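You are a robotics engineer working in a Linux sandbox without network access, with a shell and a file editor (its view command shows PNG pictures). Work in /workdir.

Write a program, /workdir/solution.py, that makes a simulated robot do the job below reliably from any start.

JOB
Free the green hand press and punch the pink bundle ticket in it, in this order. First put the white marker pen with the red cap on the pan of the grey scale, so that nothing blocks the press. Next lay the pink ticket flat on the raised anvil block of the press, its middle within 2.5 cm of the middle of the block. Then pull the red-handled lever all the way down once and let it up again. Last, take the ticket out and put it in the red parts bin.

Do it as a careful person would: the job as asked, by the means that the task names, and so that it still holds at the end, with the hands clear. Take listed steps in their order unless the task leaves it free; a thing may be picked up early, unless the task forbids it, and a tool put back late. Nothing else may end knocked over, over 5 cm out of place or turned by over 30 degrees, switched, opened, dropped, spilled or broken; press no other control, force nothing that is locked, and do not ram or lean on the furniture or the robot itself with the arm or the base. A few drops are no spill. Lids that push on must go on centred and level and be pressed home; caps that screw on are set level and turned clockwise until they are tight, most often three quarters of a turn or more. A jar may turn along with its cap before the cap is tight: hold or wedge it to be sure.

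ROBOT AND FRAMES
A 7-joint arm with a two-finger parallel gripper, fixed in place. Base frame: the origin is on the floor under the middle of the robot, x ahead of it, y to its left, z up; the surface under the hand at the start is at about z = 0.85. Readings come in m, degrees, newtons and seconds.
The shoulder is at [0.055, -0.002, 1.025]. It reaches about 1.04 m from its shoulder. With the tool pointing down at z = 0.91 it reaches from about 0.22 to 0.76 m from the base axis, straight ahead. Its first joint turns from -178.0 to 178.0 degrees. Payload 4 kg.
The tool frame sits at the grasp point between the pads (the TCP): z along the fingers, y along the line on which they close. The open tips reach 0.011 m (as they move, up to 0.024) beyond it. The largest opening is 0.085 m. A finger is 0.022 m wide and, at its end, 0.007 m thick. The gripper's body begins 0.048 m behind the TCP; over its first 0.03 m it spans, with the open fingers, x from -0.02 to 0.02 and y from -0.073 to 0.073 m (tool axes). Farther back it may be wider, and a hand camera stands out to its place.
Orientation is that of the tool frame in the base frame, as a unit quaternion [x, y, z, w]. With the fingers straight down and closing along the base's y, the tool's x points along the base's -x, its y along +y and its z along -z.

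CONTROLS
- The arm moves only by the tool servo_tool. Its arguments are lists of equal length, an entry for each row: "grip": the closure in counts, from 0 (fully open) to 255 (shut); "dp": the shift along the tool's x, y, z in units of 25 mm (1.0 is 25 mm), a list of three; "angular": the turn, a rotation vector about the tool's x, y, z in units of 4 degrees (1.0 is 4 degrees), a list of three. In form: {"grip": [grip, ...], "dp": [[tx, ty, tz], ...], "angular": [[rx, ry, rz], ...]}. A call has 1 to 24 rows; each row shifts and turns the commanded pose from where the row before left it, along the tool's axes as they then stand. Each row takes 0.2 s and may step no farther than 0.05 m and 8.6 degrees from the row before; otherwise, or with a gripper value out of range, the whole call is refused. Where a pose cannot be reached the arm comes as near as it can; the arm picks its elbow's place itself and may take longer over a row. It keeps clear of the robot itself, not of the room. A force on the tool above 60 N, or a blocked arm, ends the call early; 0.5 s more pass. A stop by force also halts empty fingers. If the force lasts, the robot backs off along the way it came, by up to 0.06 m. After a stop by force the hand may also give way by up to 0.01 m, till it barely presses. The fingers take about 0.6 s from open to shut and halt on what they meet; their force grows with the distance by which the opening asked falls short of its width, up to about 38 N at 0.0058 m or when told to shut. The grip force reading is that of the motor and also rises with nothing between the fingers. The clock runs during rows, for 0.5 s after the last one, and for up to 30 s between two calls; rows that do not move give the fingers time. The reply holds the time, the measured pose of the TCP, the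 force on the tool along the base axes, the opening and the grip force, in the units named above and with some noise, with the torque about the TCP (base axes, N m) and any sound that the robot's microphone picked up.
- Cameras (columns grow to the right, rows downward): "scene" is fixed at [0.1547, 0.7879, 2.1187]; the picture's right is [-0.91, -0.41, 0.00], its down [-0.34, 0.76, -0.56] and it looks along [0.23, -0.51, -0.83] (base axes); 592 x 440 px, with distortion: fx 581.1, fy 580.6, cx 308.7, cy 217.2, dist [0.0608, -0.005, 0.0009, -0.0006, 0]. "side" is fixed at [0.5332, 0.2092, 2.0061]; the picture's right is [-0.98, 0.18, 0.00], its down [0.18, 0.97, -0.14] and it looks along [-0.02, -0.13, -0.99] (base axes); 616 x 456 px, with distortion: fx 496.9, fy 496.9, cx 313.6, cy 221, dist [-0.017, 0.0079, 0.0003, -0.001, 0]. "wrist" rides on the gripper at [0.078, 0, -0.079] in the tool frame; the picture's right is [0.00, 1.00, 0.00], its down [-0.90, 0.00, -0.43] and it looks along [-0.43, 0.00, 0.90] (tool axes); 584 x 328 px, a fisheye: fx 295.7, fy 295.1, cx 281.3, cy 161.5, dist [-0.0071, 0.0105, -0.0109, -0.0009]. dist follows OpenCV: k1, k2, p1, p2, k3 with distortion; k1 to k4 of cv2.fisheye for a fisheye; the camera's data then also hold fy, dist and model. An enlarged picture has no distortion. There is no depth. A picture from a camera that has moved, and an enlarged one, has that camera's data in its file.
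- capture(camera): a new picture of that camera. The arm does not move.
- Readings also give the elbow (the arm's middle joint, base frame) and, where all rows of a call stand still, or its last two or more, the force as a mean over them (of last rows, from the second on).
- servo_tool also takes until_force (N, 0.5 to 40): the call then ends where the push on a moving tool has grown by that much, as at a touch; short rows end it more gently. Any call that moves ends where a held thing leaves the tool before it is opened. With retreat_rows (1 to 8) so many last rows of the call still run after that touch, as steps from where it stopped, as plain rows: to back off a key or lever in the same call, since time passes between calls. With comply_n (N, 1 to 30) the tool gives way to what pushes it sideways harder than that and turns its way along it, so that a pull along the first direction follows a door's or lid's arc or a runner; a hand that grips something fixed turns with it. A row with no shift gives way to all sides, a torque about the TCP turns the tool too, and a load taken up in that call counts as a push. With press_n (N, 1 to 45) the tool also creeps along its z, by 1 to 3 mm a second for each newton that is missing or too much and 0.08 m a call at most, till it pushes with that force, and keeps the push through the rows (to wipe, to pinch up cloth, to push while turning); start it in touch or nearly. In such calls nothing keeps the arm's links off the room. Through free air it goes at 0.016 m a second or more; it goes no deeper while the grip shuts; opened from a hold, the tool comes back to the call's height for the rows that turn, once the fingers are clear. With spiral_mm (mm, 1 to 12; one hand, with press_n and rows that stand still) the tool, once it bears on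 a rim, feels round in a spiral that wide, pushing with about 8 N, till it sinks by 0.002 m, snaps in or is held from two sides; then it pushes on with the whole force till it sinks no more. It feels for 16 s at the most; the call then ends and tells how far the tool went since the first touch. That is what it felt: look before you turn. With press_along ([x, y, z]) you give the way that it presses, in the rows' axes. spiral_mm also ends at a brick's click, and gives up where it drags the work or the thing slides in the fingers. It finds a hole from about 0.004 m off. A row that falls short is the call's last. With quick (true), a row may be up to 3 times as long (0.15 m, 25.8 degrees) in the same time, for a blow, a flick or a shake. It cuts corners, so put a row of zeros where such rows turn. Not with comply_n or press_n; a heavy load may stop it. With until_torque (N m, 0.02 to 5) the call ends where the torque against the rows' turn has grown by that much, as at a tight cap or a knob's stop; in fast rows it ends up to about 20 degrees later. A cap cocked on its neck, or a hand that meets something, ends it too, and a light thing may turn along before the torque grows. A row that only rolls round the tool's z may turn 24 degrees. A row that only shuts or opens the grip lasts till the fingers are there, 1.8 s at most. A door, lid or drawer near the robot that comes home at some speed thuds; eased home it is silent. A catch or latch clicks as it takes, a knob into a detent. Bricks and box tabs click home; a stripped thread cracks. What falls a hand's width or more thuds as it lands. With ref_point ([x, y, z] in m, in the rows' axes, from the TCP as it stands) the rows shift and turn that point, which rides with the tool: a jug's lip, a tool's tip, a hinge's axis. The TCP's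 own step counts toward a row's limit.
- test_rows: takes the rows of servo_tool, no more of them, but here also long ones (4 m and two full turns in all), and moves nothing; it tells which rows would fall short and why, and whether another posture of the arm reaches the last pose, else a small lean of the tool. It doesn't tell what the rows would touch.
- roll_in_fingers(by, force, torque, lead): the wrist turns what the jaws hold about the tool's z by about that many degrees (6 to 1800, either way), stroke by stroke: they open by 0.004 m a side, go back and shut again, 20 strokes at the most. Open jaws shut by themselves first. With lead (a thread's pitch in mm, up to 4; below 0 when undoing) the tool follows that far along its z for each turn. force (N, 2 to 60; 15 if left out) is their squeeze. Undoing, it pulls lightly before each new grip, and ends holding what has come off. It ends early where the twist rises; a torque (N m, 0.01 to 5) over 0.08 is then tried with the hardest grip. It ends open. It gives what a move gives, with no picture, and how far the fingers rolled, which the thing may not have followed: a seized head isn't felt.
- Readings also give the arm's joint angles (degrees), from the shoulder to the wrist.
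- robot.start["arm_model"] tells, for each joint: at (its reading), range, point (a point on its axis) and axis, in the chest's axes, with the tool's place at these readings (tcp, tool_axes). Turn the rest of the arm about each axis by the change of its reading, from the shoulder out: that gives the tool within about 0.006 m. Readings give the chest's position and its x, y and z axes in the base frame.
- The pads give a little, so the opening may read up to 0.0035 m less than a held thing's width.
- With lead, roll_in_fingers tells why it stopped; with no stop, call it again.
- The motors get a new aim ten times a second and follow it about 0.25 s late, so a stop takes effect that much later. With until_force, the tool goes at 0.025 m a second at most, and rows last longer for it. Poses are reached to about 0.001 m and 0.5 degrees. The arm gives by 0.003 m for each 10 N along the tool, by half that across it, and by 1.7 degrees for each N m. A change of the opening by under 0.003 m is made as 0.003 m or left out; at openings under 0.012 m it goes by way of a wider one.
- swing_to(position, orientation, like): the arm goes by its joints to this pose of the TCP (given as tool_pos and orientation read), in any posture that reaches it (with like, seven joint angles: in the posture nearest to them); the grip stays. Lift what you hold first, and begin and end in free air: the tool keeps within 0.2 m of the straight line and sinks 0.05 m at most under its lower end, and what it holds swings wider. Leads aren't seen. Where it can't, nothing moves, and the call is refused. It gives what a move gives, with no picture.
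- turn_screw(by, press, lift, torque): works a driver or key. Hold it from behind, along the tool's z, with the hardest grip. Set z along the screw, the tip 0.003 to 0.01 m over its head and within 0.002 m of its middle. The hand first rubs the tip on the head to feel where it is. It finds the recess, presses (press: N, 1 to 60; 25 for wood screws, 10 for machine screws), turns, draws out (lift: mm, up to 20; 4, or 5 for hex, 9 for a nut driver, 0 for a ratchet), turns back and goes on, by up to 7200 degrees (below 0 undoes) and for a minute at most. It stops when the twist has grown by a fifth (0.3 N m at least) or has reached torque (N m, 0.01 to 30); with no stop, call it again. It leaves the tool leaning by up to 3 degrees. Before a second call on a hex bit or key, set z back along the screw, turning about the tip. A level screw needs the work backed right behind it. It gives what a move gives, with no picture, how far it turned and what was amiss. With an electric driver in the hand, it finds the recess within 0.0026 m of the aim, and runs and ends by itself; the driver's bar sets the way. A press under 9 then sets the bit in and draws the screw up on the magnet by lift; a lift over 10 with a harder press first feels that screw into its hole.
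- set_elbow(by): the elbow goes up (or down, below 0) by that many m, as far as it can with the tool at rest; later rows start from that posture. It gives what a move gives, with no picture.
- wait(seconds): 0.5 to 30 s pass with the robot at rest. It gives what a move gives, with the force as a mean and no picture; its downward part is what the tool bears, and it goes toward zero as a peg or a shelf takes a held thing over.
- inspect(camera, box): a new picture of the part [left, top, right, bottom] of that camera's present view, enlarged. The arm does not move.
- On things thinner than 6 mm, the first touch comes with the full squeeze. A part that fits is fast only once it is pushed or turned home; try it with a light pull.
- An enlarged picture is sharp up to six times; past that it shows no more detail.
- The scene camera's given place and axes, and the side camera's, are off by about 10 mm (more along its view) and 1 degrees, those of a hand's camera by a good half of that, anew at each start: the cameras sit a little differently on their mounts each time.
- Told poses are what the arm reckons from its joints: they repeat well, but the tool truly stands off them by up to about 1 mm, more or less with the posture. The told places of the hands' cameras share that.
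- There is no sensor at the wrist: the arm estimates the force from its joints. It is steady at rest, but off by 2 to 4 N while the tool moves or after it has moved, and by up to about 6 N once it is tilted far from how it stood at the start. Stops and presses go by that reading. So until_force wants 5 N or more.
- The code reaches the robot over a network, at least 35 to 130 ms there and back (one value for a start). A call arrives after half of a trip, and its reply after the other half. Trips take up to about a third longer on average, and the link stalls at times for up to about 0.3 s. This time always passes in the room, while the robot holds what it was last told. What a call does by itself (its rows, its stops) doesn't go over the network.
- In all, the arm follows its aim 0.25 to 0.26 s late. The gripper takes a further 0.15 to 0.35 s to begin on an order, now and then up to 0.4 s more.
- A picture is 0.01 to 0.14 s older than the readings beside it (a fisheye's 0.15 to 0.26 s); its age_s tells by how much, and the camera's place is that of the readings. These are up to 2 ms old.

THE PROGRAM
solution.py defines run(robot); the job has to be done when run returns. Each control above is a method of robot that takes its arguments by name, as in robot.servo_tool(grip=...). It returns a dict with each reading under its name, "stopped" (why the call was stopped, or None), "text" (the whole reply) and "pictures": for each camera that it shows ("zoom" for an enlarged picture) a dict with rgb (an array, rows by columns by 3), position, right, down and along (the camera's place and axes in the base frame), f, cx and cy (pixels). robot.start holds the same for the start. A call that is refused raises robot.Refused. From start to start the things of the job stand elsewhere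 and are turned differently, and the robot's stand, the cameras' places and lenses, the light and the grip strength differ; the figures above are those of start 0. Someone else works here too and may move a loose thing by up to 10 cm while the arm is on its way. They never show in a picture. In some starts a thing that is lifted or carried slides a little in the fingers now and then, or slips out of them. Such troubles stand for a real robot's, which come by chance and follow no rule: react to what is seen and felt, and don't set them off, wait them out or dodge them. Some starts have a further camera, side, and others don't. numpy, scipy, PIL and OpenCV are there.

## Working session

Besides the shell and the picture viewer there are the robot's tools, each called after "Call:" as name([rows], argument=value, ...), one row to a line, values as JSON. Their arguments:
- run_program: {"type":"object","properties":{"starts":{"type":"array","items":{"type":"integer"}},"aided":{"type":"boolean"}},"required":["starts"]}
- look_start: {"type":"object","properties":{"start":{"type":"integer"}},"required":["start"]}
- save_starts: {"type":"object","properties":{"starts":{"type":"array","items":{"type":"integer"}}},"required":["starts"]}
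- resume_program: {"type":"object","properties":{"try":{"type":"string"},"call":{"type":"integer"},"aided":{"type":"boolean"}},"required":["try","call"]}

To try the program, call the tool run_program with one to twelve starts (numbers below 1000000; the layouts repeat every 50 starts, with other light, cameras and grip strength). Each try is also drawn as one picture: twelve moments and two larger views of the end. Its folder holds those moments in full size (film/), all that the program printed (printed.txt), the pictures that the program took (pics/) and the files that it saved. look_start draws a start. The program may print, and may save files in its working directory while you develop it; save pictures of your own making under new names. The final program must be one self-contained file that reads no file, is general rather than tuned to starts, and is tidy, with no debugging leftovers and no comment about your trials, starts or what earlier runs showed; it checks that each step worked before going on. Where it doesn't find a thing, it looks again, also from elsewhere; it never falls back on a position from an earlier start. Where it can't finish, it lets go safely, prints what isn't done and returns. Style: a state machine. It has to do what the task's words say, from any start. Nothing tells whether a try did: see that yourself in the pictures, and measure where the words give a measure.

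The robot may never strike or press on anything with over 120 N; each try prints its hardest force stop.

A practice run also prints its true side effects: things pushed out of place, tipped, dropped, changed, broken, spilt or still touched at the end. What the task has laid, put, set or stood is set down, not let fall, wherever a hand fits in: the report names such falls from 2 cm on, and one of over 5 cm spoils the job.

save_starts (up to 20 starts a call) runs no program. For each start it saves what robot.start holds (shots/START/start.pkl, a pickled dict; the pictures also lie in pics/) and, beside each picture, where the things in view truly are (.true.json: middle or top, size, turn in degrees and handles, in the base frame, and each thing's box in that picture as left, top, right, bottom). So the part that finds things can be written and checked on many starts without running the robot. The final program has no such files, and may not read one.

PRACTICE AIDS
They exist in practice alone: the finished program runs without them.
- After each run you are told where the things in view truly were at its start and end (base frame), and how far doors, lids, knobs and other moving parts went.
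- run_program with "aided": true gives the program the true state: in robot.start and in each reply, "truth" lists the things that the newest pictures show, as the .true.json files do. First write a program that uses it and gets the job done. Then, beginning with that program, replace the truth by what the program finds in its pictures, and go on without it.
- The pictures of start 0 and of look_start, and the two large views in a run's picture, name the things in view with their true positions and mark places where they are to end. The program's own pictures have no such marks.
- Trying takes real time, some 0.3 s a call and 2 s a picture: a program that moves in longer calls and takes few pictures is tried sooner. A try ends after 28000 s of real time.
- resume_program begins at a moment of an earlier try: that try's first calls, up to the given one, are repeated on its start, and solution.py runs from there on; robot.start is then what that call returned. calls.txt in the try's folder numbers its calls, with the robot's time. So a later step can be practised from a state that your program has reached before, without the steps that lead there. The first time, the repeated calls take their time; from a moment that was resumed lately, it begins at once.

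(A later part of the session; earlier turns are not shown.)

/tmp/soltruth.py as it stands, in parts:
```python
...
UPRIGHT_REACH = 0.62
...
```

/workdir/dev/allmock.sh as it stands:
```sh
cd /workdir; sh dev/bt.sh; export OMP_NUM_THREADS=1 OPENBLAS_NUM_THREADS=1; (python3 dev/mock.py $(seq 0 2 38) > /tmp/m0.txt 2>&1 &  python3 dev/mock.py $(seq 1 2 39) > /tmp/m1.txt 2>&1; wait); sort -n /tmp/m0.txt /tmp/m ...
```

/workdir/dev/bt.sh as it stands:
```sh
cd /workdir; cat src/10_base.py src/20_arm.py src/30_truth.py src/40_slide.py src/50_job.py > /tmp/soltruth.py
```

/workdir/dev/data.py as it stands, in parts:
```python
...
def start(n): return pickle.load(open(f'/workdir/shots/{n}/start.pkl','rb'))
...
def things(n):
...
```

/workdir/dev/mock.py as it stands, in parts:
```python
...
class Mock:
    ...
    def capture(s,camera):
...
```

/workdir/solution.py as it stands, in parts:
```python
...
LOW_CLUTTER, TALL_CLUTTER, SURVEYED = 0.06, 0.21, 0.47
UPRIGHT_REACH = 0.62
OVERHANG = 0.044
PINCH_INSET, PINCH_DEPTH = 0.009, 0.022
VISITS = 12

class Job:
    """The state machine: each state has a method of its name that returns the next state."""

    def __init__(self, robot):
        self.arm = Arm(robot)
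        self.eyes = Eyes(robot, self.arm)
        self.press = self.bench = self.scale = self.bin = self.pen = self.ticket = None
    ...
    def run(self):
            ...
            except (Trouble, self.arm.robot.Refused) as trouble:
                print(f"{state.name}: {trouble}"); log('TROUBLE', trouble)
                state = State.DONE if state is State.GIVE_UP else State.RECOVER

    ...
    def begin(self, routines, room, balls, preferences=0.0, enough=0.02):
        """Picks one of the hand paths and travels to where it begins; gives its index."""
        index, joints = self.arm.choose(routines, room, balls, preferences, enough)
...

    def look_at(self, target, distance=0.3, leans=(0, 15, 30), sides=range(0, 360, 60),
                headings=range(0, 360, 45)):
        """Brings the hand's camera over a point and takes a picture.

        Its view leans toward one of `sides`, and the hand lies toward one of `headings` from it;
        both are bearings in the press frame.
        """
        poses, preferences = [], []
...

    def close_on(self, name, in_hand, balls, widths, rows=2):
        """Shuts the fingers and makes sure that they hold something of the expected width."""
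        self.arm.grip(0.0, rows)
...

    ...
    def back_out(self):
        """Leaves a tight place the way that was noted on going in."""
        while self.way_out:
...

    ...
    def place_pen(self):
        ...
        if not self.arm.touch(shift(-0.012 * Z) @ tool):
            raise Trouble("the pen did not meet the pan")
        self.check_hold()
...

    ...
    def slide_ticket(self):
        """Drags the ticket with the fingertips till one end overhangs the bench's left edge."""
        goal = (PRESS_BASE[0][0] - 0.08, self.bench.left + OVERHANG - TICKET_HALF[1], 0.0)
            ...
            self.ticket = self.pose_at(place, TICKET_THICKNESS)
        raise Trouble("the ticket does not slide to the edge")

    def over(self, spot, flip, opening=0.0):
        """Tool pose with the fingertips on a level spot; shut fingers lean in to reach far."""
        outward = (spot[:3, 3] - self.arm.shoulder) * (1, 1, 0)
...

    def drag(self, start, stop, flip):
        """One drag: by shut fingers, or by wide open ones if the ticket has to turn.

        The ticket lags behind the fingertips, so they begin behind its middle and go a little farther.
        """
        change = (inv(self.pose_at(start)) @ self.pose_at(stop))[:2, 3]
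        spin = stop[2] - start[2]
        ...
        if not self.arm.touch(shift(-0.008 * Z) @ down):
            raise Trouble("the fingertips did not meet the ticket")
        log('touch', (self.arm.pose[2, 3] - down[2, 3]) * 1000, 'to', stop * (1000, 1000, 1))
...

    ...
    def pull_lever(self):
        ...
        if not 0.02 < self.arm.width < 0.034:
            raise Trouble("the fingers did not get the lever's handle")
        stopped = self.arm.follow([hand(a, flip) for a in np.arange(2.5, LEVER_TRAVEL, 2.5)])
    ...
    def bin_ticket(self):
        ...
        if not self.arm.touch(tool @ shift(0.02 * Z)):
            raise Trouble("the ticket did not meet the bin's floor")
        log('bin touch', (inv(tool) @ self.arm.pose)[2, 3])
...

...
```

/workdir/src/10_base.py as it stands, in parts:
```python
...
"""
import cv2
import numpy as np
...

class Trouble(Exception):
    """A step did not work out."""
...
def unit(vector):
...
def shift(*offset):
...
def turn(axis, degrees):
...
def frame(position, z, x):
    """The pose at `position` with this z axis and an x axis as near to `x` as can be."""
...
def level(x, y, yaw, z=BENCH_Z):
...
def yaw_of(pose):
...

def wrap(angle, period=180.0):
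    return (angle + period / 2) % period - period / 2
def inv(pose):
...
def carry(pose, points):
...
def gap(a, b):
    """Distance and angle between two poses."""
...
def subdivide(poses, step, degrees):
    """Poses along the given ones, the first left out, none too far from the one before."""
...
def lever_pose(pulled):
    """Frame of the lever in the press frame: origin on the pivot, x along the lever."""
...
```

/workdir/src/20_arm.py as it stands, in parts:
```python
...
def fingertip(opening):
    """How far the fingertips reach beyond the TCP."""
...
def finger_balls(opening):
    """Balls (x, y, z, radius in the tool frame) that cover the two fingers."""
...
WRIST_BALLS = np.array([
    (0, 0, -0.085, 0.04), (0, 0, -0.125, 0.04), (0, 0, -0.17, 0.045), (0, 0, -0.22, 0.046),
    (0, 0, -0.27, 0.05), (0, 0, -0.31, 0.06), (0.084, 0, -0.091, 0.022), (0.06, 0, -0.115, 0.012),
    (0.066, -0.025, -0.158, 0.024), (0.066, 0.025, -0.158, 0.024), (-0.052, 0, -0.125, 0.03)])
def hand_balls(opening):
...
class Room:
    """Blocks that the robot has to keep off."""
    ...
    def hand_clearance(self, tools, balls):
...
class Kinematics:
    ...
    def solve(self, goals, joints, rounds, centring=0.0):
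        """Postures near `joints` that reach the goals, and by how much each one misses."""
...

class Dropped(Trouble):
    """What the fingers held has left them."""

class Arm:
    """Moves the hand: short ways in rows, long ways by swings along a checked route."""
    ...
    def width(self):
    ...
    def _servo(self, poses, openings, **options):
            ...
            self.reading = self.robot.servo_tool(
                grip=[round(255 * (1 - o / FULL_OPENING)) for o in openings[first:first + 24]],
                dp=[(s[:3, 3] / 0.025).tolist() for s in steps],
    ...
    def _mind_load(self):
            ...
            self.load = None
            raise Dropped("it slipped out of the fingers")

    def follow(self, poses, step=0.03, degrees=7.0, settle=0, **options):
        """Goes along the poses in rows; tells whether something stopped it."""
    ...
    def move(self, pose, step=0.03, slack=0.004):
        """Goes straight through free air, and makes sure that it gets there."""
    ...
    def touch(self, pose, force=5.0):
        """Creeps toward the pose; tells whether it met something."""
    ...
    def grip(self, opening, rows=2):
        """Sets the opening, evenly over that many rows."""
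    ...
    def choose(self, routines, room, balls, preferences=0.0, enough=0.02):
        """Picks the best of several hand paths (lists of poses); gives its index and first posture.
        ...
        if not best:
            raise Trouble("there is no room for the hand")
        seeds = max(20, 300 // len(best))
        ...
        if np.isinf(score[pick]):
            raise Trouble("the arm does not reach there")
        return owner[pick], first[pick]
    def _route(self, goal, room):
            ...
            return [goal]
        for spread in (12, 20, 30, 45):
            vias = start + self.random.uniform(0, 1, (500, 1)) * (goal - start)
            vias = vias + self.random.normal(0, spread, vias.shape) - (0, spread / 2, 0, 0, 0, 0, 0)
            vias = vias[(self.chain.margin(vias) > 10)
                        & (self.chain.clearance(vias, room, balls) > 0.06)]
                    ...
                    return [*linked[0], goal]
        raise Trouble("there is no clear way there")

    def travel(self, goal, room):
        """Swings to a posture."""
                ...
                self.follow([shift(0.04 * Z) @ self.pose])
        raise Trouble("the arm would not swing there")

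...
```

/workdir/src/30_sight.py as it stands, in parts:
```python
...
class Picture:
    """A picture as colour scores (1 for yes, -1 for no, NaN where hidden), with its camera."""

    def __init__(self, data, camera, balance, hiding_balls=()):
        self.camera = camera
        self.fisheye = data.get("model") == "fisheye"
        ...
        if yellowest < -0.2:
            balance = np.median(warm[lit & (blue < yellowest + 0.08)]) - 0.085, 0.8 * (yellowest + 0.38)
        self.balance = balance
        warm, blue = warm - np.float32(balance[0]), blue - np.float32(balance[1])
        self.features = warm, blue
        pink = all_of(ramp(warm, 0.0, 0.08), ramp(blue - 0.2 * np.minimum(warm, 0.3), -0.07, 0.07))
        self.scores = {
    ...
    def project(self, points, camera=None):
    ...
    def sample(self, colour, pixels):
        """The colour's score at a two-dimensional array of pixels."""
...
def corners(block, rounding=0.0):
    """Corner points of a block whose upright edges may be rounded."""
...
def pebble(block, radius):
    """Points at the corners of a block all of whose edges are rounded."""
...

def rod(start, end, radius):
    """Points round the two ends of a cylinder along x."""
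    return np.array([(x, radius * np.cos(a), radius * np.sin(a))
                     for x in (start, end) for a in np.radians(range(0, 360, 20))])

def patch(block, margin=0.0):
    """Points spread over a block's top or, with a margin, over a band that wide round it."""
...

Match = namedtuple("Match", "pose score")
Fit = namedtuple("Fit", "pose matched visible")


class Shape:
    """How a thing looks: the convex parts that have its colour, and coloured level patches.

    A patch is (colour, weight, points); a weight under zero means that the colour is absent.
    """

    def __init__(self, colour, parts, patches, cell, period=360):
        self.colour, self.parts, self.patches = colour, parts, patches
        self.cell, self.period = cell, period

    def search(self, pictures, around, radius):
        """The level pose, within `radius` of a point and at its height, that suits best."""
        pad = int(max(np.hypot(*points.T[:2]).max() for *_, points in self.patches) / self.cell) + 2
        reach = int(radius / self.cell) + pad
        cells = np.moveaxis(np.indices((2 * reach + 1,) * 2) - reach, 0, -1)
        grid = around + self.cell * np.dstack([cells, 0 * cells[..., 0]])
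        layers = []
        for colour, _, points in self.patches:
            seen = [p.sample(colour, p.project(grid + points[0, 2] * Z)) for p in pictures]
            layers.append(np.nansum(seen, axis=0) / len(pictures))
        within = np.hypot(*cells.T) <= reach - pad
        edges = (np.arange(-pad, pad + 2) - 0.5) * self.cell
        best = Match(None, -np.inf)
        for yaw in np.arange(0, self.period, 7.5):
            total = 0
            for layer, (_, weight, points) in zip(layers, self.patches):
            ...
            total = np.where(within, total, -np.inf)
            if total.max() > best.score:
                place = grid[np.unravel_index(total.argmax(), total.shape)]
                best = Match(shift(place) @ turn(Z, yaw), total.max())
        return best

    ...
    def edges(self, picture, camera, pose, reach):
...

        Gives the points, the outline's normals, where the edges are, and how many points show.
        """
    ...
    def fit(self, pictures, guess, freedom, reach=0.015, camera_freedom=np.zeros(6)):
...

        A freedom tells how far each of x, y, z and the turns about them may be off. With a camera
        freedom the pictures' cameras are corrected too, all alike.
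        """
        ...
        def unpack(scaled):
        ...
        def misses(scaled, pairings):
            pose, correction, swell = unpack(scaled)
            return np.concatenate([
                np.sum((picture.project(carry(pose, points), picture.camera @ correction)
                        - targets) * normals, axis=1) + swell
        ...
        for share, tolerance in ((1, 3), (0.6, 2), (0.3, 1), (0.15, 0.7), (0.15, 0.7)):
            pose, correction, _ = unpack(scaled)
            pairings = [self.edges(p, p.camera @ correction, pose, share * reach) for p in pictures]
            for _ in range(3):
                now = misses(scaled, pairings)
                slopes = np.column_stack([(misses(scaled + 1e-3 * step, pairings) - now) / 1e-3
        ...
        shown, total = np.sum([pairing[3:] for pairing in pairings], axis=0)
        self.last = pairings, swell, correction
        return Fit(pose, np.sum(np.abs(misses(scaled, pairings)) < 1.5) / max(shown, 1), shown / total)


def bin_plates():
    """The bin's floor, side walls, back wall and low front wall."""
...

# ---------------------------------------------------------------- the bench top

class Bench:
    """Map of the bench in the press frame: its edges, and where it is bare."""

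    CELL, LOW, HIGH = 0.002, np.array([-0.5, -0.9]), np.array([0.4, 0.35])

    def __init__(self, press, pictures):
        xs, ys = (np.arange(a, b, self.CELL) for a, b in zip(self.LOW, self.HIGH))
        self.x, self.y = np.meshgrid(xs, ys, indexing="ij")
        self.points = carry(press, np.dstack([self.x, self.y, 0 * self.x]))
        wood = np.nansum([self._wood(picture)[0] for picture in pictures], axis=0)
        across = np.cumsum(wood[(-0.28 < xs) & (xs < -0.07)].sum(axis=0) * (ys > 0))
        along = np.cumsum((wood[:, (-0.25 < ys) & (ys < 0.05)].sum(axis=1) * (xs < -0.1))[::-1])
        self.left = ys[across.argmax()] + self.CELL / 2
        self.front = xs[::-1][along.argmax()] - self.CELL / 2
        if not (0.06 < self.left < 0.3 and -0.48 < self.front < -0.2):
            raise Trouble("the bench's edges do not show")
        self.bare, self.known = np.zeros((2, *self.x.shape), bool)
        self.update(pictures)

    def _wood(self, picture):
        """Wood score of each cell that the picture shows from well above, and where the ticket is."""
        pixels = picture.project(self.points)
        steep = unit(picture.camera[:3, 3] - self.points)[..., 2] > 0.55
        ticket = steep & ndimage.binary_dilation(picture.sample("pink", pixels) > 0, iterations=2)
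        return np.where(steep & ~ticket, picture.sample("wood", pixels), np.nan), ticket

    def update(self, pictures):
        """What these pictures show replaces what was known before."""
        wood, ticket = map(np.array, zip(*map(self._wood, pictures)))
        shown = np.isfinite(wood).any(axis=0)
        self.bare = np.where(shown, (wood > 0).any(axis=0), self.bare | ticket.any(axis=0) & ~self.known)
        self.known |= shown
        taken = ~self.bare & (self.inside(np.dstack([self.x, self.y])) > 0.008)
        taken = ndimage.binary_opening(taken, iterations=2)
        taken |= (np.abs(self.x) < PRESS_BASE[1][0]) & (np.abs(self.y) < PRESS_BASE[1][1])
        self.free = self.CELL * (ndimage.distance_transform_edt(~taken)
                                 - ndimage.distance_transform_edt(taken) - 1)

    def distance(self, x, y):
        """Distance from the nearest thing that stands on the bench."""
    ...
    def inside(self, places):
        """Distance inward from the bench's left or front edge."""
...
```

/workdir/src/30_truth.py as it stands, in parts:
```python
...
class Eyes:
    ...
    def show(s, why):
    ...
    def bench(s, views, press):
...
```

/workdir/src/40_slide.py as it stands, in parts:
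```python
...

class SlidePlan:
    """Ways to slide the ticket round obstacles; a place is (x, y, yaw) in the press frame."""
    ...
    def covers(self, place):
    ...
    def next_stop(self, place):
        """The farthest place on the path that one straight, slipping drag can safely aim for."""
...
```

View /workdir/dev/m1.png

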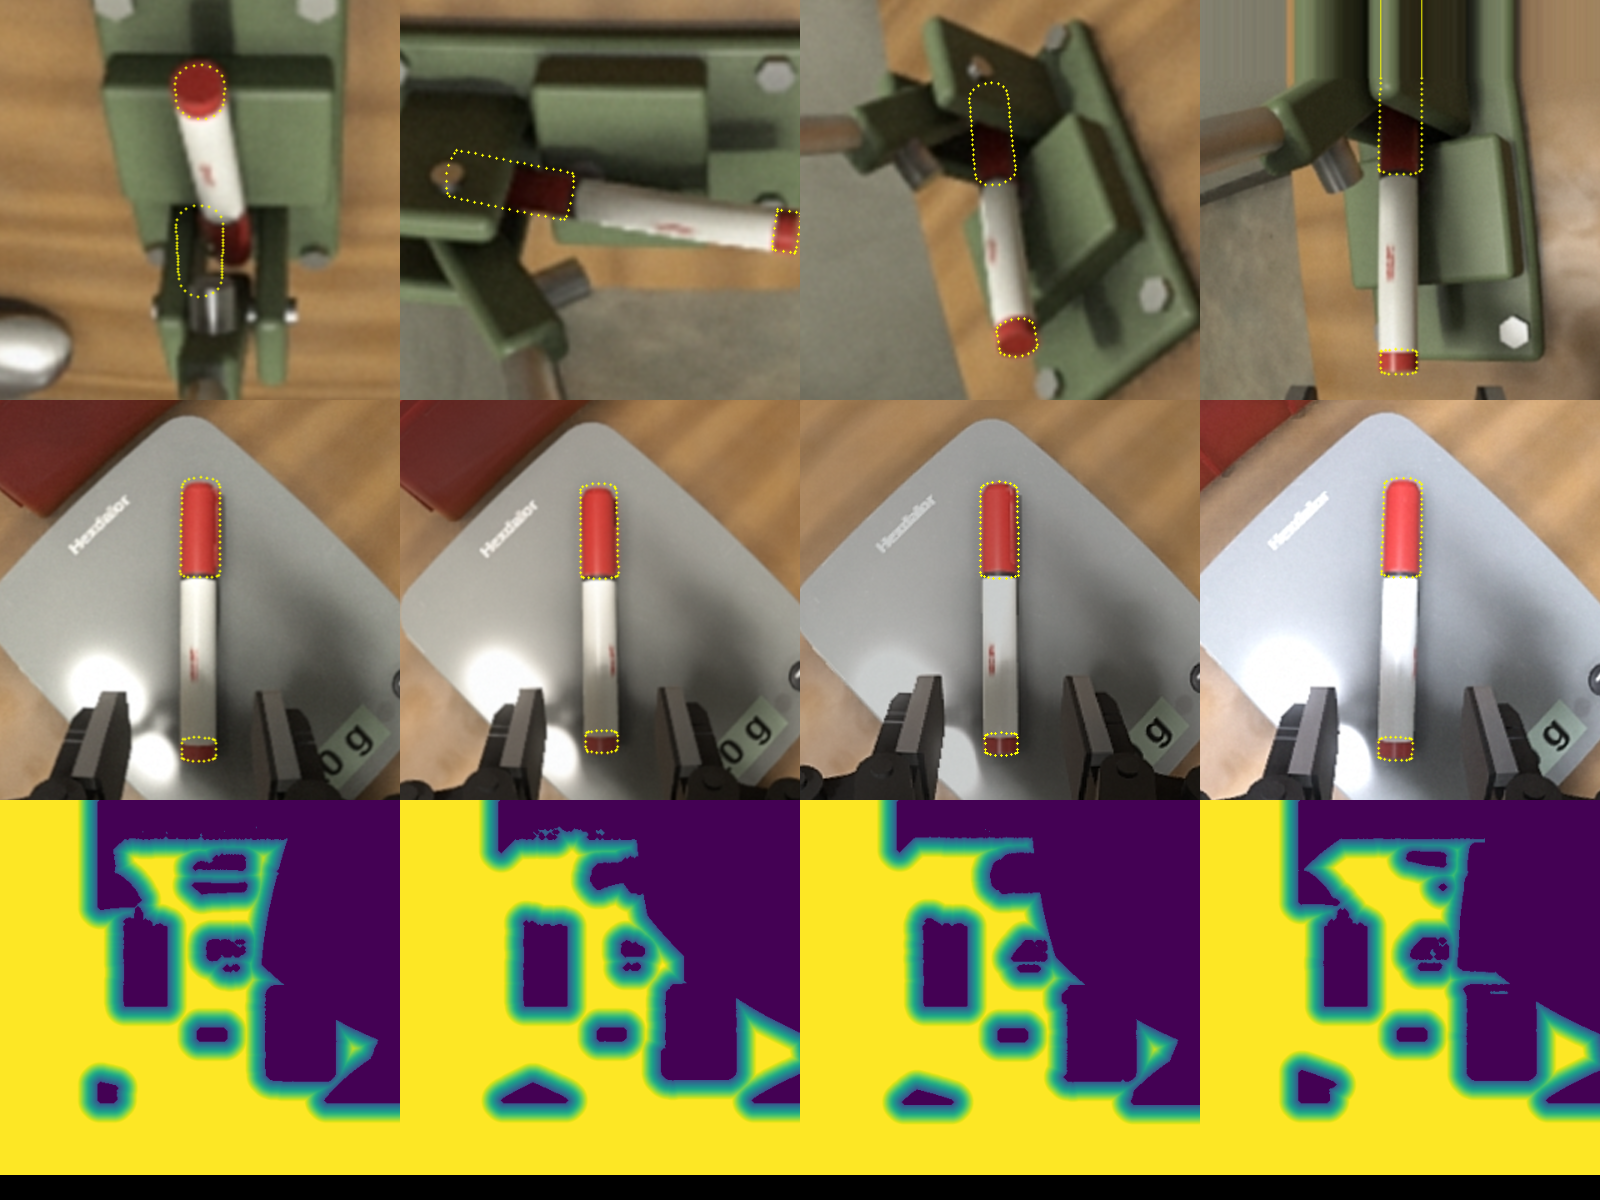

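```bash
cd /workdir && mv src/30_truth.py dev/old_truth.py && cp src/50_job.py dev/old_job.py && python3 - <<'E'
s=open('src/10_base.py').read()
a=s.index('import cv2'); b=s.index('class Trouble')
s=s[:a]+'''from collections import Counter, namedtuple
from enum import Enum, auto
from itertools import product

import cv2
import numpy as np
from scipy import ndimage
from scipy.spatial import ConvexHull
from scipy.spatial.transform import Rotation

BENCH_Z = 0.85
FULL_OPENING = 0.085
X, Y, Z = np.eye(3)

# Shapes of the things, each in its own frame; a block is (lowest corner, highest corner).
PRESS_BASE = (-0.095, -0.05, 0.0), (0.095, 0.05, 0.016)
PRESS_ANVIL = (-0.051, -0.045, 0.0), (0.019, 0.045, 0.040)
PRESS_CHEEKS = [((0.022, y - 0.006, 0.0), (0.078, y + 0.006, 0.096)) for y in (-0.021, 0.021)]
ANVIL_TOP = PRESS_ANVIL[1][2]
ANVIL_MIDDLE = np.mean(PRESS_ANVIL, axis=0)[:2]

LEVER_PIVOT = np.array([0.045, 0.0, 0.075])
LEVER_REST, LEVER_TRAVEL, LEVER_LENGTH, LEVER_GRIP = 67.6, 55.0, 0.28, 0.245

PEN_HALF, PEN_RADIUS, PEN_WEDGED = 0.0675, 0.009, 0.057
PEN_CAP, PEN_BODY, PEN_PLUG = (((a, -0.008, 0.0), (b, 0.008, 0.0)) for a, b in (
    (-PEN_HALF, -0.022), (-0.018, 0.058), (0.06, PEN_HALF)))

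TICKET_HALF, TICKET_THICKNESS = np.array([0.038, 0.0635]), 0.002
TICKET_BLOCK = (*-TICKET_HALF, -TICKET_THICKNESS / 2), (*TICKET_HALF, TICKET_THICKNESS / 2)

SCALE_BODY = (-0.11, -0.085, 0.0), (0.11, 0.085, 0.018)
SCALE_DISPLAY = (-0.1, -0.03, 0.0), (-0.072, 0.03, 0.018)
PAN_MIDDLE, PAN_HALF = np.array([0.018, 0.0, 0.018]), 0.07

BIN_HALF, BIN_HEIGHT, BIN_FRONT, BIN_FLOOR = np.array([0.1175, 0.075]), 0.125, 0.073, 0.004
BIN_BOTTOM, BIN_BLOCK = (((*-BIN_HALF, 0.0), (*BIN_HALF, z)) for z in (BIN_FLOOR, BIN_HEIGHT))


'''+s[b:]
s=s.replace('''def wrap(angle''','''def tilt_of(pose):
    return np.degrees(np.arccos(min(pose[2, 2], 1)))


def wrap(angle''')
open('src/10_base.py','w').write(s)

s=open('src/20_arm.py').read()
s=s.replace("grip=[round(255 * (1 - o / FULL_OPENING)) for o in openings[first:first + 24]],","grip=[round(255 * max(0, 1 - o / FULL_OPENING)) for o in openings[first:first + 24]],")
a=s.index("        for spread in (12, 20, 30, 45):"); b=s.index("            vias = vias[(self.chain.margin")
s=s[:a]+'''        for spread in (0, 12, 20, 30, 45):
            vias = start + self.random.uniform(0, 1, (400, 1)) * (goal - start)
            if spread:
                vias += self.random.normal(0, spread, vias.shape)
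                vias[:, 1] -= spread / 2
            else:
                raised = self.chain.forward(vias)[0]
                raised[:, :3, 3] += self.random.uniform((-0.1, -0.1, 0), (0.1, 0.1, 0.2), (400, 3))
                vias = self.chain.solve(raised, vias, 5)[0]
'''+s[b:]
open('src/20_arm.py','w').write(s)

s=open('src/30_sight.py').read()
s=s.replace('''        self.features = warm, blue\n''','')
s=s.replace('''        self.last = pairings, swell, correction\n''','')
s=s.replace('''Match = namedtuple("Match", "pose score")
Fit = namedtuple("Fit", "pose matched visible")
''','''# How far x, y, z and the turns about them may be off a first guess.
LEVEL = 0.03, 0.03, 0, 0, 0, 10
ANY_WAY = 0.03, 0.03, 0.02, 15, 15, 10
MOUNT_PLAY = 0.004, 0.004, 0.008, 0.45, 0.45, 0.45

# The shares are those of the outline that can show, and of that part which lies on an edge.
Fit = namedtuple("Fit", "pose shown matched correction")
''')
a=s.index('    A patch is (colour'); b=s.index('    def search')
s=s[:a]+'''    A patch is (colour, weight, points); a weight under zero means that the colour is absent.
    The thing is sought at `heights` over the bench, and fitted from each of its `stances`.
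    """

    def __init__(self, name, colour, parts, patches, cell, least_match, period=360,
                 heights=(0,), stances=(np.eye(4),), freedom=LEVEL):
        self.name, self.colour, self.parts, self.patches = name, colour, parts, patches
        self.cell, self.least_match, self.period = cell, least_match, period
        self.heights, self.stances, self.freedom = heights, stances, freedom

    def find(self, pictures, around, radius):
        """The fit of the thing within `radius` of a point, or None if it is not there."""
        guesses = [self.search(pictures, np.array([*around[:2], BENCH_Z + height]), radius)
                   for height in self.heights]
        fits = [self.fit(pictures, pose @ stance, self.freedom, 4 * self.cell)
                for pose, score in guesses if score > 0.3 for stance in self.stances]
        return max(filter(self.convinces, fits), key=lambda fit: fit.matched, default=None)

    def convinces(self, fit):
        return fit.shown > 0.3 and fit.matched > self.least_match

'''+s[b:]
s=s.replace('''        """The level pose, within `radius` of a point and at its height, that suits best."""''','''        """The level pose near a point and at its height that suits the patches best; its score."""''')
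s=s.replace("best = Match(None, -np.inf)","pose, score = None, -np.inf").replace("if total.max() > best.score:","if total.max() > score:").replace("best = Match(shift(place) @ turn(Z, yaw), total.max())\n        return best","pose, score = shift(place) @ turn(Z, yaw), total.max()\n        return pose, score")
s=s.replace('''        Gives the points, the outline's normals, where the edges are, and how many points show.''','''        Gives the points, the outline's normals, where the edges are, and how many of how many
        points can show.''')
s=s.replace('''        A freedom tells how far each of x, y, z and the turns about them may be off. With a camera
        freedom the pictures' cameras are corrected too, all alike.''','''        With a camera freedom the pictures' cameras are corrected too, all alike. Blur makes a
        coloured area look a little larger or smaller; that swell is fitted as well.''')
s=s.replace('''        pose, correction, swell = unpack(scaled)
        shown, total = np.sum([pairing[3:] for pairing in pairings], axis=0)
        return Fit(pose, np.sum(np.abs(misses(scaled, pairings)) < 1.5) / max(shown, 1), shown / total)''','''        pose, correction, _ = unpack(scaled)
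        shown, total = np.sum([pairing[3:] for pairing in pairings], axis=0)
        matched = np.sum(np.abs(misses(scaled, pairings)) < 1.5)
        return Fit(pose, shown / total, matched / max(shown, 1), correction)''')
a=s.index('def bin_plates'); b=s.index('# ---------------------------------------------------------------- the bench top')
s=s[:a]+'''def bin_walls():
    """The bin's side walls, back wall and low front wall."""
    (x, y), z, t = BIN_HALF, BIN_HEIGHT, BIN_FLOOR
    return [((-x, -y, 0), (x, t - y, z)), ((-x, y - t, 0), (x, y, z)),
            ((-x, -y, 0), (t - x, y, z)), ((x - t, -y, 0), (x, y, BIN_FRONT))]


BOTH_WAYS = np.eye(4), turn(Z, 180)
PRESS = Shape(
    "press", "green", [pebble(block, 0.004) for block in (PRESS_BASE, PRESS_ANVIL, *PRESS_CHEEKS)],
    [("green", 1, patch(PRESS_BASE)), ("green", -0.5, patch(PRESS_BASE, 0.015))],
    cell=0.005, least_match=0.45, period=180, stances=BOTH_WAYS)
SCALE = Shape(
    "scale", "grey", [corners(SCALE_BODY, 0.016)],
    [("grey", 0.6, patch(SCALE_BODY)), ("grey", -0.6, patch(SCALE_BODY, 0.015)),
     ("green", 0.3, patch(SCALE_DISPLAY))],
    cell=0.006, least_match=0.6)
BIN = Shape(
    "bin", "red", [corners(block) for block in (BIN_BOTTOM, *bin_walls())],
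    [("red", 0.4, patch(BIN_BOTTOM)), ("red", 0.8, patch(BIN_BLOCK)),
     ("red", -0.2, patch(BIN_BLOCK, 0.02))],
    cell=0.008, least_match=0.6, period=180, stances=BOTH_WAYS)
TICKET = Shape(
    "ticket", "pink", [corners(TICKET_BLOCK)],
    [("pink", 1, patch(TICKET_BLOCK)), ("pink", -0.5, patch(TICKET_BLOCK, 0.012))],
    cell=0.004, least_match=0.5, period=180, heights=(0.001, ANVIL_TOP), freedom=ANY_WAY)
PEN = Shape(
    "pen", "red", [rod(PEN_CAP, 0.009), rod(PEN_PLUG, 0.008)],
    [("red", 0.4, patch(PEN_CAP)), ("grey", 0.4, patch(PEN_BODY)), ("red", 0.3, patch(PEN_PLUG)),
     ("red", -0.2, patch(PEN_CAP, 0.008)), ("red", -0.2, patch(PEN_PLUG, 0.008))],
    cell=0.003, least_match=0.4, heights=(PEN_RADIUS, PAN_MIDDLE[2] + PEN_RADIUS, PEN_WEDGED),
    stances=(np.eye(4), turn(Y, -13)), freedom=(0.02, 0.02, 0.02, 0, 15, 10))


class Eyes:
    """Takes pictures, and keeps what is known of the cameras."""

    def __init__(self, robot, arm):
        self.robot, self.arm = robot, arm
        pictures = robot.start["pictures"]
        self.fixed = sorted(set(pictures) - {"wrist"})
        self.mount = inv(arm.pose) @ self.camera_of(pictures["wrist"])
        self.correction = np.eye(4)
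        self.casts = {name: [] for name in pictures}

    @staticmethod
    def camera_of(data):
        return frame(data["position"], data["along"], data["right"])

    def take(self, name="wrist"):
        data = self.robot.capture(camera=name)["pictures"][name]
        camera, balls = self.camera_of(data), self.arm.balls()
        if name != "wrist":
            return Picture(data, camera, self.casts[name])
        balls = np.delete(balls, np.s_[len(finger_balls(0)):len(hand_balls(0))], axis=0)
        return Picture(data, camera @ self.correction, self.casts[name],
                       np.column_stack([carry(self.arm.pose, balls[:, :3]), balls[:, 3]]))

    def calibrate(self, pictures, press):
        """Fits the press and the way the hand's camera sits to pictures from several sides."""
        fit = PRESS.fit(pictures, press, LEVEL, 0.015, MOUNT_PLAY)
        if not PRESS.convinces(fit):
            raise Trouble("the pictures of the press do not agree")
        self.correction = self.correction @ fit.correction
        for picture in pictures:
            picture.camera = picture.camera @ fit.correction
        return fit.pose


'''+s[b:]
s=s.replace('''def rod(start, end, radius):
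    """Points round the two ends of a cylinder along x."""
    return np.array([(x, radius * np.cos(a), radius * np.sin(a))
                     for x in (start, end) for''','''def rod(block, radius):
    """Points round the two ends of a cylinder that is as long in x as the block."""
    return np.array([(x, radius * np.cos(a), radius * np.sin(a))
                     for x, *_ in block for''')
s=s.replace('''    def __init__(self, data, camera, balance, hiding_balls=()):
''','''    def __init__(self, data, camera, casts, hiding_balls=()):
        """`casts` gathers the camera's colour cast, as the bench's wood shows it in each picture."""
''')
a=s.index("            balance = np.median(warm"); b=s.index("        pink = all_of")
s=s[:a]+'''            wood = lit & (blue < yellowest + 0.08)
            casts.append((np.median(warm[wood]) - 0.085, 0.8 * (yellowest + 0.38)))
        cast = np.float32(np.median(casts or [(0, 0)], axis=0))
        warm, blue = warm - cast[0], blue - cast[1]
'''+s[b:]
a=s.index("class Bench:")
s=s[:a]+'''class Bench:
    """Map of the bench in the press frame: its edges, and where it is bare."""

    CELL, LOW, HIGH = 0.002, np.array([-0.5, -0.9]), np.array([0.4, 0.35])

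    def __init__(self, press, pictures):
        xs, ys = (np.arange(a, b, self.CELL) for a, b in zip(self.LOW, self.HIGH))
        self.cells = np.dstack(np.meshgrid(xs, ys, 0.0, indexing="ij"))
        self.points = carry(press, self.cells)
        self.bare = np.zeros(self.cells.shape[:2])
        wood = np.nansum([self._note(picture) for picture in pictures], axis=0)
        leftward = wood[(-0.28 < xs) & (xs < -0.07)].sum(axis=0) * (ys > 0)
        forward = wood[:, (-0.25 < ys) & (ys < 0.05)].sum(axis=1) * (xs < -0.1)
        self.left = ys[np.cumsum(leftward).argmax()] + self.CELL / 2
        self.front = xs[np.cumsum(forward).argmin()] + self.CELL / 2
        if not (0.06 < self.left < 0.3 and -0.48 < self.front < -0.2):
            raise Trouble("the bench's edges do not show")
        self.free = None
        self.update()

    def _note(self, picture):
        """Lets a picture vote on the cells that it shows from well above; newer votes count more."""
        pixels = picture.project(self.points)
        steep = unit(picture.camera[:3, 3] - self.points)[..., 2] > 0.55
        ticket = steep & ndimage.binary_dilation(picture.sample("pink", pixels) > 0, iterations=2)
        wood = np.where(steep & ~ticket, picture.sample("wood", pixels), np.nan)
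        self.bare = np.where(np.isnan(wood), self.bare + 0.01 * ticket, 0.6 * self.bare + wood)
        return wood

    def update(self, *pictures):
        for picture in pictures:
            self._note(picture)
        taken = ndimage.binary_opening((self.bare <= 0) & (self.inside(self.cells) > 0.008),
                                       iterations=2)
        taken |= (np.abs(self.cells) < PRESS_BASE[1]).all(axis=-1)
        self.free = self.CELL * (ndimage.distance_transform_edt(~taken)
                                 - ndimage.distance_transform_edt(taken) - 1)

'''+s[s.index("    def distance(self, x, y):"):]
open('src/30_sight.py','w').write(s)
E
cat > src/50_job.py <<'E'
# ---------------------------------------------------------------- the job

class State(Enum):
    FIND_PRESS = auto()
    SURVEY = auto()
    FIND_PEN = auto()
    PICK_PEN = auto()
    PLACE_PEN = auto()
    FIND_TICKET = auto()
    FREE_TICKET = auto()
    SLIDE_TICKET = auto()
    PINCH_TICKET = auto()
    LAY_TICKET = auto()
    PULL_LEVER = auto()
    BIN_TICKET = auto()
    RECOVER = auto()
    GIVE_UP = auto()
    DONE = auto()


ROBOT_POLE = (-0.075, 0.145, 0.7), (-0.025, 0.195, 2.2)
LOW_CLUTTER, TALL_CLUTTER, SURVEYED = 0.06, 0.21, 0.47
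SWEEP = (-0.17, -0.05), (-0.15, -0.35), (0.1, -0.45), (0.12, -0.18), (-0.1, -0.65)
OVERHANG = 0.044
PINCH_DEPTH, PINCH_TILT, PINCH_OPENING = 0.036, 15, 0.05
LAY_PLACE = -0.027, 0.012
VISITS = 12

PEN_BALLS = np.array([(x, 0, 0, PEN_RADIUS) for x in np.linspace(-0.06, 0.06, 9)])
TICKET_BALLS = np.array([(*TICKET_HALF * (x, y), 0, 0.001)
                         for x in (-1, 0, 1) for y in np.linspace(-1, 1, 5)])


class Job:
    """The state machine: each state has a method of its name that returns the next state."""

    def __init__(self, robot):
        self.arm = Arm(robot)
        self.eyes = Eyes(robot, self.arm)
        self.press = self.bench = self.scale = self.bin = self.pen = self.ticket = None
        self.held = self.in_hand = None
        self.way_out = []
        self.pen_placed = self.punched = self.binned = False

    def run(self):
        state, visits = State.FIND_PRESS, Counter()
        while state is not State.DONE:
            visits[state] += 1
            if visits[state] > VISITS:
                state = State.GIVE_UP
            try:
                state = getattr(self, state.name.lower())()
            except (Trouble, self.arm.robot.Refused) as trouble:
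                print(f"{state.name}: {trouble}")
                state = State.DONE if state is State.GIVE_UP else State.RECOVER
        for done, step in ((self.pen_placed, "the pen is not on the scale's pan"),
                           (self.punched, "the ticket is not punched"),
                           (self.binned, "the ticket is not in the bin")):
            if not done:
                print("Not done:", step)

    # ------------------------------------------------------------ getting about

    def room(self, clutter=LOW_CLUTTER, lever=True, into_bin=False):
        """What to keep off. The bench far from the press is taken to hold tall things."""
        front, left, back, stout = inv(self.press)[0, 3] + 0.2, 1.0, 0.26, 0.045
        if self.bench:
            front, left, stout = self.bench.front, self.bench.left, 0.014
        blocks = [PRESS_BASE, PRESS_ANVIL, *PRESS_CHEEKS, ((front, -2, -1), (2, left, 0)),
                  ((front, -2, -1), (2, -0.05, clutter))]
        if not into_bin:
            blocks.append(((front, -2, 0), (2, -SURVEYED, TALL_CLUTTER)))
        placed = [(np.eye(4), ROBOT_POLE)]
        if lever:
            placed.append((self.press @ lever_pose(0),
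                           ((0, -stout, -stout), (LEVER_LENGTH + stout - 0.014, stout, stout))))
        if self.bin is not None:
            back = max(back, carry(inv(self.press) @ self.bin, corners(BIN_BLOCK))[:, 0].max())
            placed += [(self.bin, block) for block in (round_bin() if into_bin else [BIN_BLOCK])]
        blocks.append(((back, -2, 0), (2, 2, 2)))
        return Room(placed + [(self.press, block) for block in blocks])

    def place_of(self, pose):
        local = inv(self.press) @ pose
        return np.array([local[0, 3], local[1, 3], wrap(yaw_of(local))])

    def pose_at(self, place, height=0.0):
        return self.press @ level(*place, height)

    def begin(self, routines, room, balls, preferences=0.0, enough=0.02):
        """Picks one of the hand paths and travels to where it begins; gives its index."""
        index, joints = self.arm.choose(routines, room, balls, np.array(preferences), enough)
        first = routines[index][0]
        way = np.array(subdivide([self.arm.pose, first], 0.02, 7))
        free = room.hand_clearance(way, self.arm.balls())
        if (len(way) < 10 and np.abs(joints - self.arm.joints).max() < 25
                and free.min() > min(0.03, *free[[0, -1]]) - 0.002):
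            self.arm.move(first)
        else:
            self.arm.travel(joints, self.room())
        return index

    def back_out(self):
        """Leaves a tight place the way that was noted on going in."""
        while self.way_out:
            self.arm.move(self.way_out.pop(0), step=0.02, slack=0.02)

    # ------------------------------------------------------------ looking

    def look_at(self, target, distance, leans, sides, headings, elsewhere=False):
        """Brings the hand's camera over a point and takes a picture.

        The camera stands toward one of `sides`, and the fingers lie toward one of `headings`
        from it; both are bearings in the press frame. The first of the leans is liked best.
        """
        poses, preferences = [], []
        now = self.arm.pose @ self.eyes.mount
        for lean, side, heading in product(leans, sides, headings):
            along = (self.press @ turn(Z, side) @ turn(Y, lean))[:3, :3] @ -Z
            down = (self.press @ turn(Z, heading))[:3, 0]
            camera = frame(target - distance * along, along, np.cross(down, along))
            way, spin = gap(camera, now)
            if (lean or side == sides[0]) and (way > 0.07 or not elsewhere):
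                poses.append([camera @ inv(self.eyes.mount)])
                preferences.append(-abs(lean - leans[0]) / 60 - spin / 300)
        self.begin(poses, self.room(), self.arm.balls(), preferences, enough=0.05)
        return self.eyes.take()

    def view(self, shape, target, elsewhere):
        """A picture of a thing from where nothing stands in the way."""
        x, y, _ = carry(inv(self.press), target)
        if np.hypot(x, y) < 0.12:
            return self.look_at(target, 0.27, (30, 40, 20), (180, 150, 210), (0, -30, 30), elsewhere)
        distance = 0.42 if shape is BIN or self.in_bin(target) else 0.33
        return self.look_at(target, distance, (0, 15, 30), range(0, 360, 60), range(0, 360, 45),
                            elsewhere)

    def hints(self, shape, last):
        """Places to look at: where the thing was, where a fixed camera sees it, the whole bench."""
        if last is not None:
            yield last[:3, 3]
        for place in SWEEP:
            for name in self.eyes.fixed:
                fit = shape.find([self.eyes.take(name)], carry(self.press, (-0.05, -0.3, 0)), 0.55)
                if fit:
                    yield fit.pose[:3, 3]
                    break
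            yield carry(self.press, (*place, 0))

    def locate(self, shape, last):
        """Measures a thing with the hand's camera; gives its pose and the picture."""
        elsewhere = False
        for target in self.hints(shape, last):
            for _ in range(3):
                try:
                    picture = self.view(shape, target, elsewhere)
                except Unreachable:
                    break
                fit = shape.find([picture], target, 0.3)
                elsewhere = fit is None or gap(fit.pose, shift(target))[0] < 0.07
                if fit is None:
                    break
                if elsewhere and fit.shown > 0.55:
                    return fit.pose, picture
                target = fit.pose[:3, 3]
        raise Trouble(f"the {shape.name} is nowhere to be seen")

    def confirm(self, shape, pose, picture):
        """The pose as the picture shows it, if the thing still lies about there; else None."""
        fit = shape.fit([picture], pose, LEVEL, 0.012)
        return fit.pose if shape.convinces(fit) and gap(fit.pose, pose)[0] < 0.015 else None

    def in_bin(self, point):
        return self.bin is not None and np.all(np.abs(carry(inv(self.bin), point)) < BIN_BLOCK[1])

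    def on_pan(self, pen):
        x, y, z = carry(inv(self.scale), pen[:3, 3]) - PAN_MIDDLE
        return max(abs(x), abs(y)) < PAN_HALF - 0.03 and abs(z - PEN_RADIUS) < 0.012

    # ------------------------------------------------------------ holding

    def close_on(self, shape, in_hand, balls, widths, rows=2):
        """Shuts the fingers and makes sure that they hold something of the expected width."""
        self.arm.grip(0.0, rows)
        if not widths[0] < self.arm.width < widths[1]:
            raise Trouble(f"the fingers did not get the {shape.name}")
        self.held, self.in_hand = shape, in_hand
        self.arm.load = np.column_stack([carry(in_hand, balls[:, :3]), balls[:, 3]])

    def check_hold(self):
        if self.arm.load is None or self.arm.width < 0.0008:
            self.arm.load = None
            raise Trouble(f"the {self.held.name} is no longer in the fingers")

    def let_go(self, opening, rows):
        self.held = self.arm.load = None
        self.arm.opening = max(self.arm.width - 0.003, 0)
        self.arm.grip(opening, rows)

    # ------------------------------------------------------------ states: the lie of the land

    def find_press(self):
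        """Seeks the press with each camera, lifting and turning the arm between tries."""
        self.arm.grip(FULL_OPENING)
        aloft = shift(0.15 * Z) @ self.arm.pose
        for bearing in (None, 0, 35, -35, -70):
            if bearing is not None:
                self.arm.follow([turn(Z, bearing) @ aloft])
            for name in (*self.eyes.fixed, "wrist"):
                picture = self.eyes.take(name)
                fit = PRESS.find([picture], (0.25, 0), 0.85)
                if fit:
                    faces_robot = inv(fit.pose)[0, 3] < 0
                    self.press = fit.pose if faces_robot else fit.pose @ turn(Z, 180)
                    fit = BIN.find([picture], self.press[:3, 3], 0.75)
                    self.bin = fit and fit.pose
                    return State.SURVEY
        print("The press is nowhere to be seen.")
        return State.GIVE_UP

    def survey(self):
        """Looks at the press from three sides, then measures the bench and what is on it."""
        views, leeway = [], np.array([0, -15, 15])
        for target, side, heading in (((-0.07, 0.02), 165, 0), ((-0.03, -0.05), 255, 90),
                                      ((-0.12, -0.11), 210, 170)):
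            views.append(self.look_at(carry(self.press, (*target, 0)), 0.35, (25, 35),
                                      side + leeway, heading + leeway))
            if len(views) == 1:
                fit = PRESS.find(views, self.press[:3, 3], 0.1)
                if fit is None:
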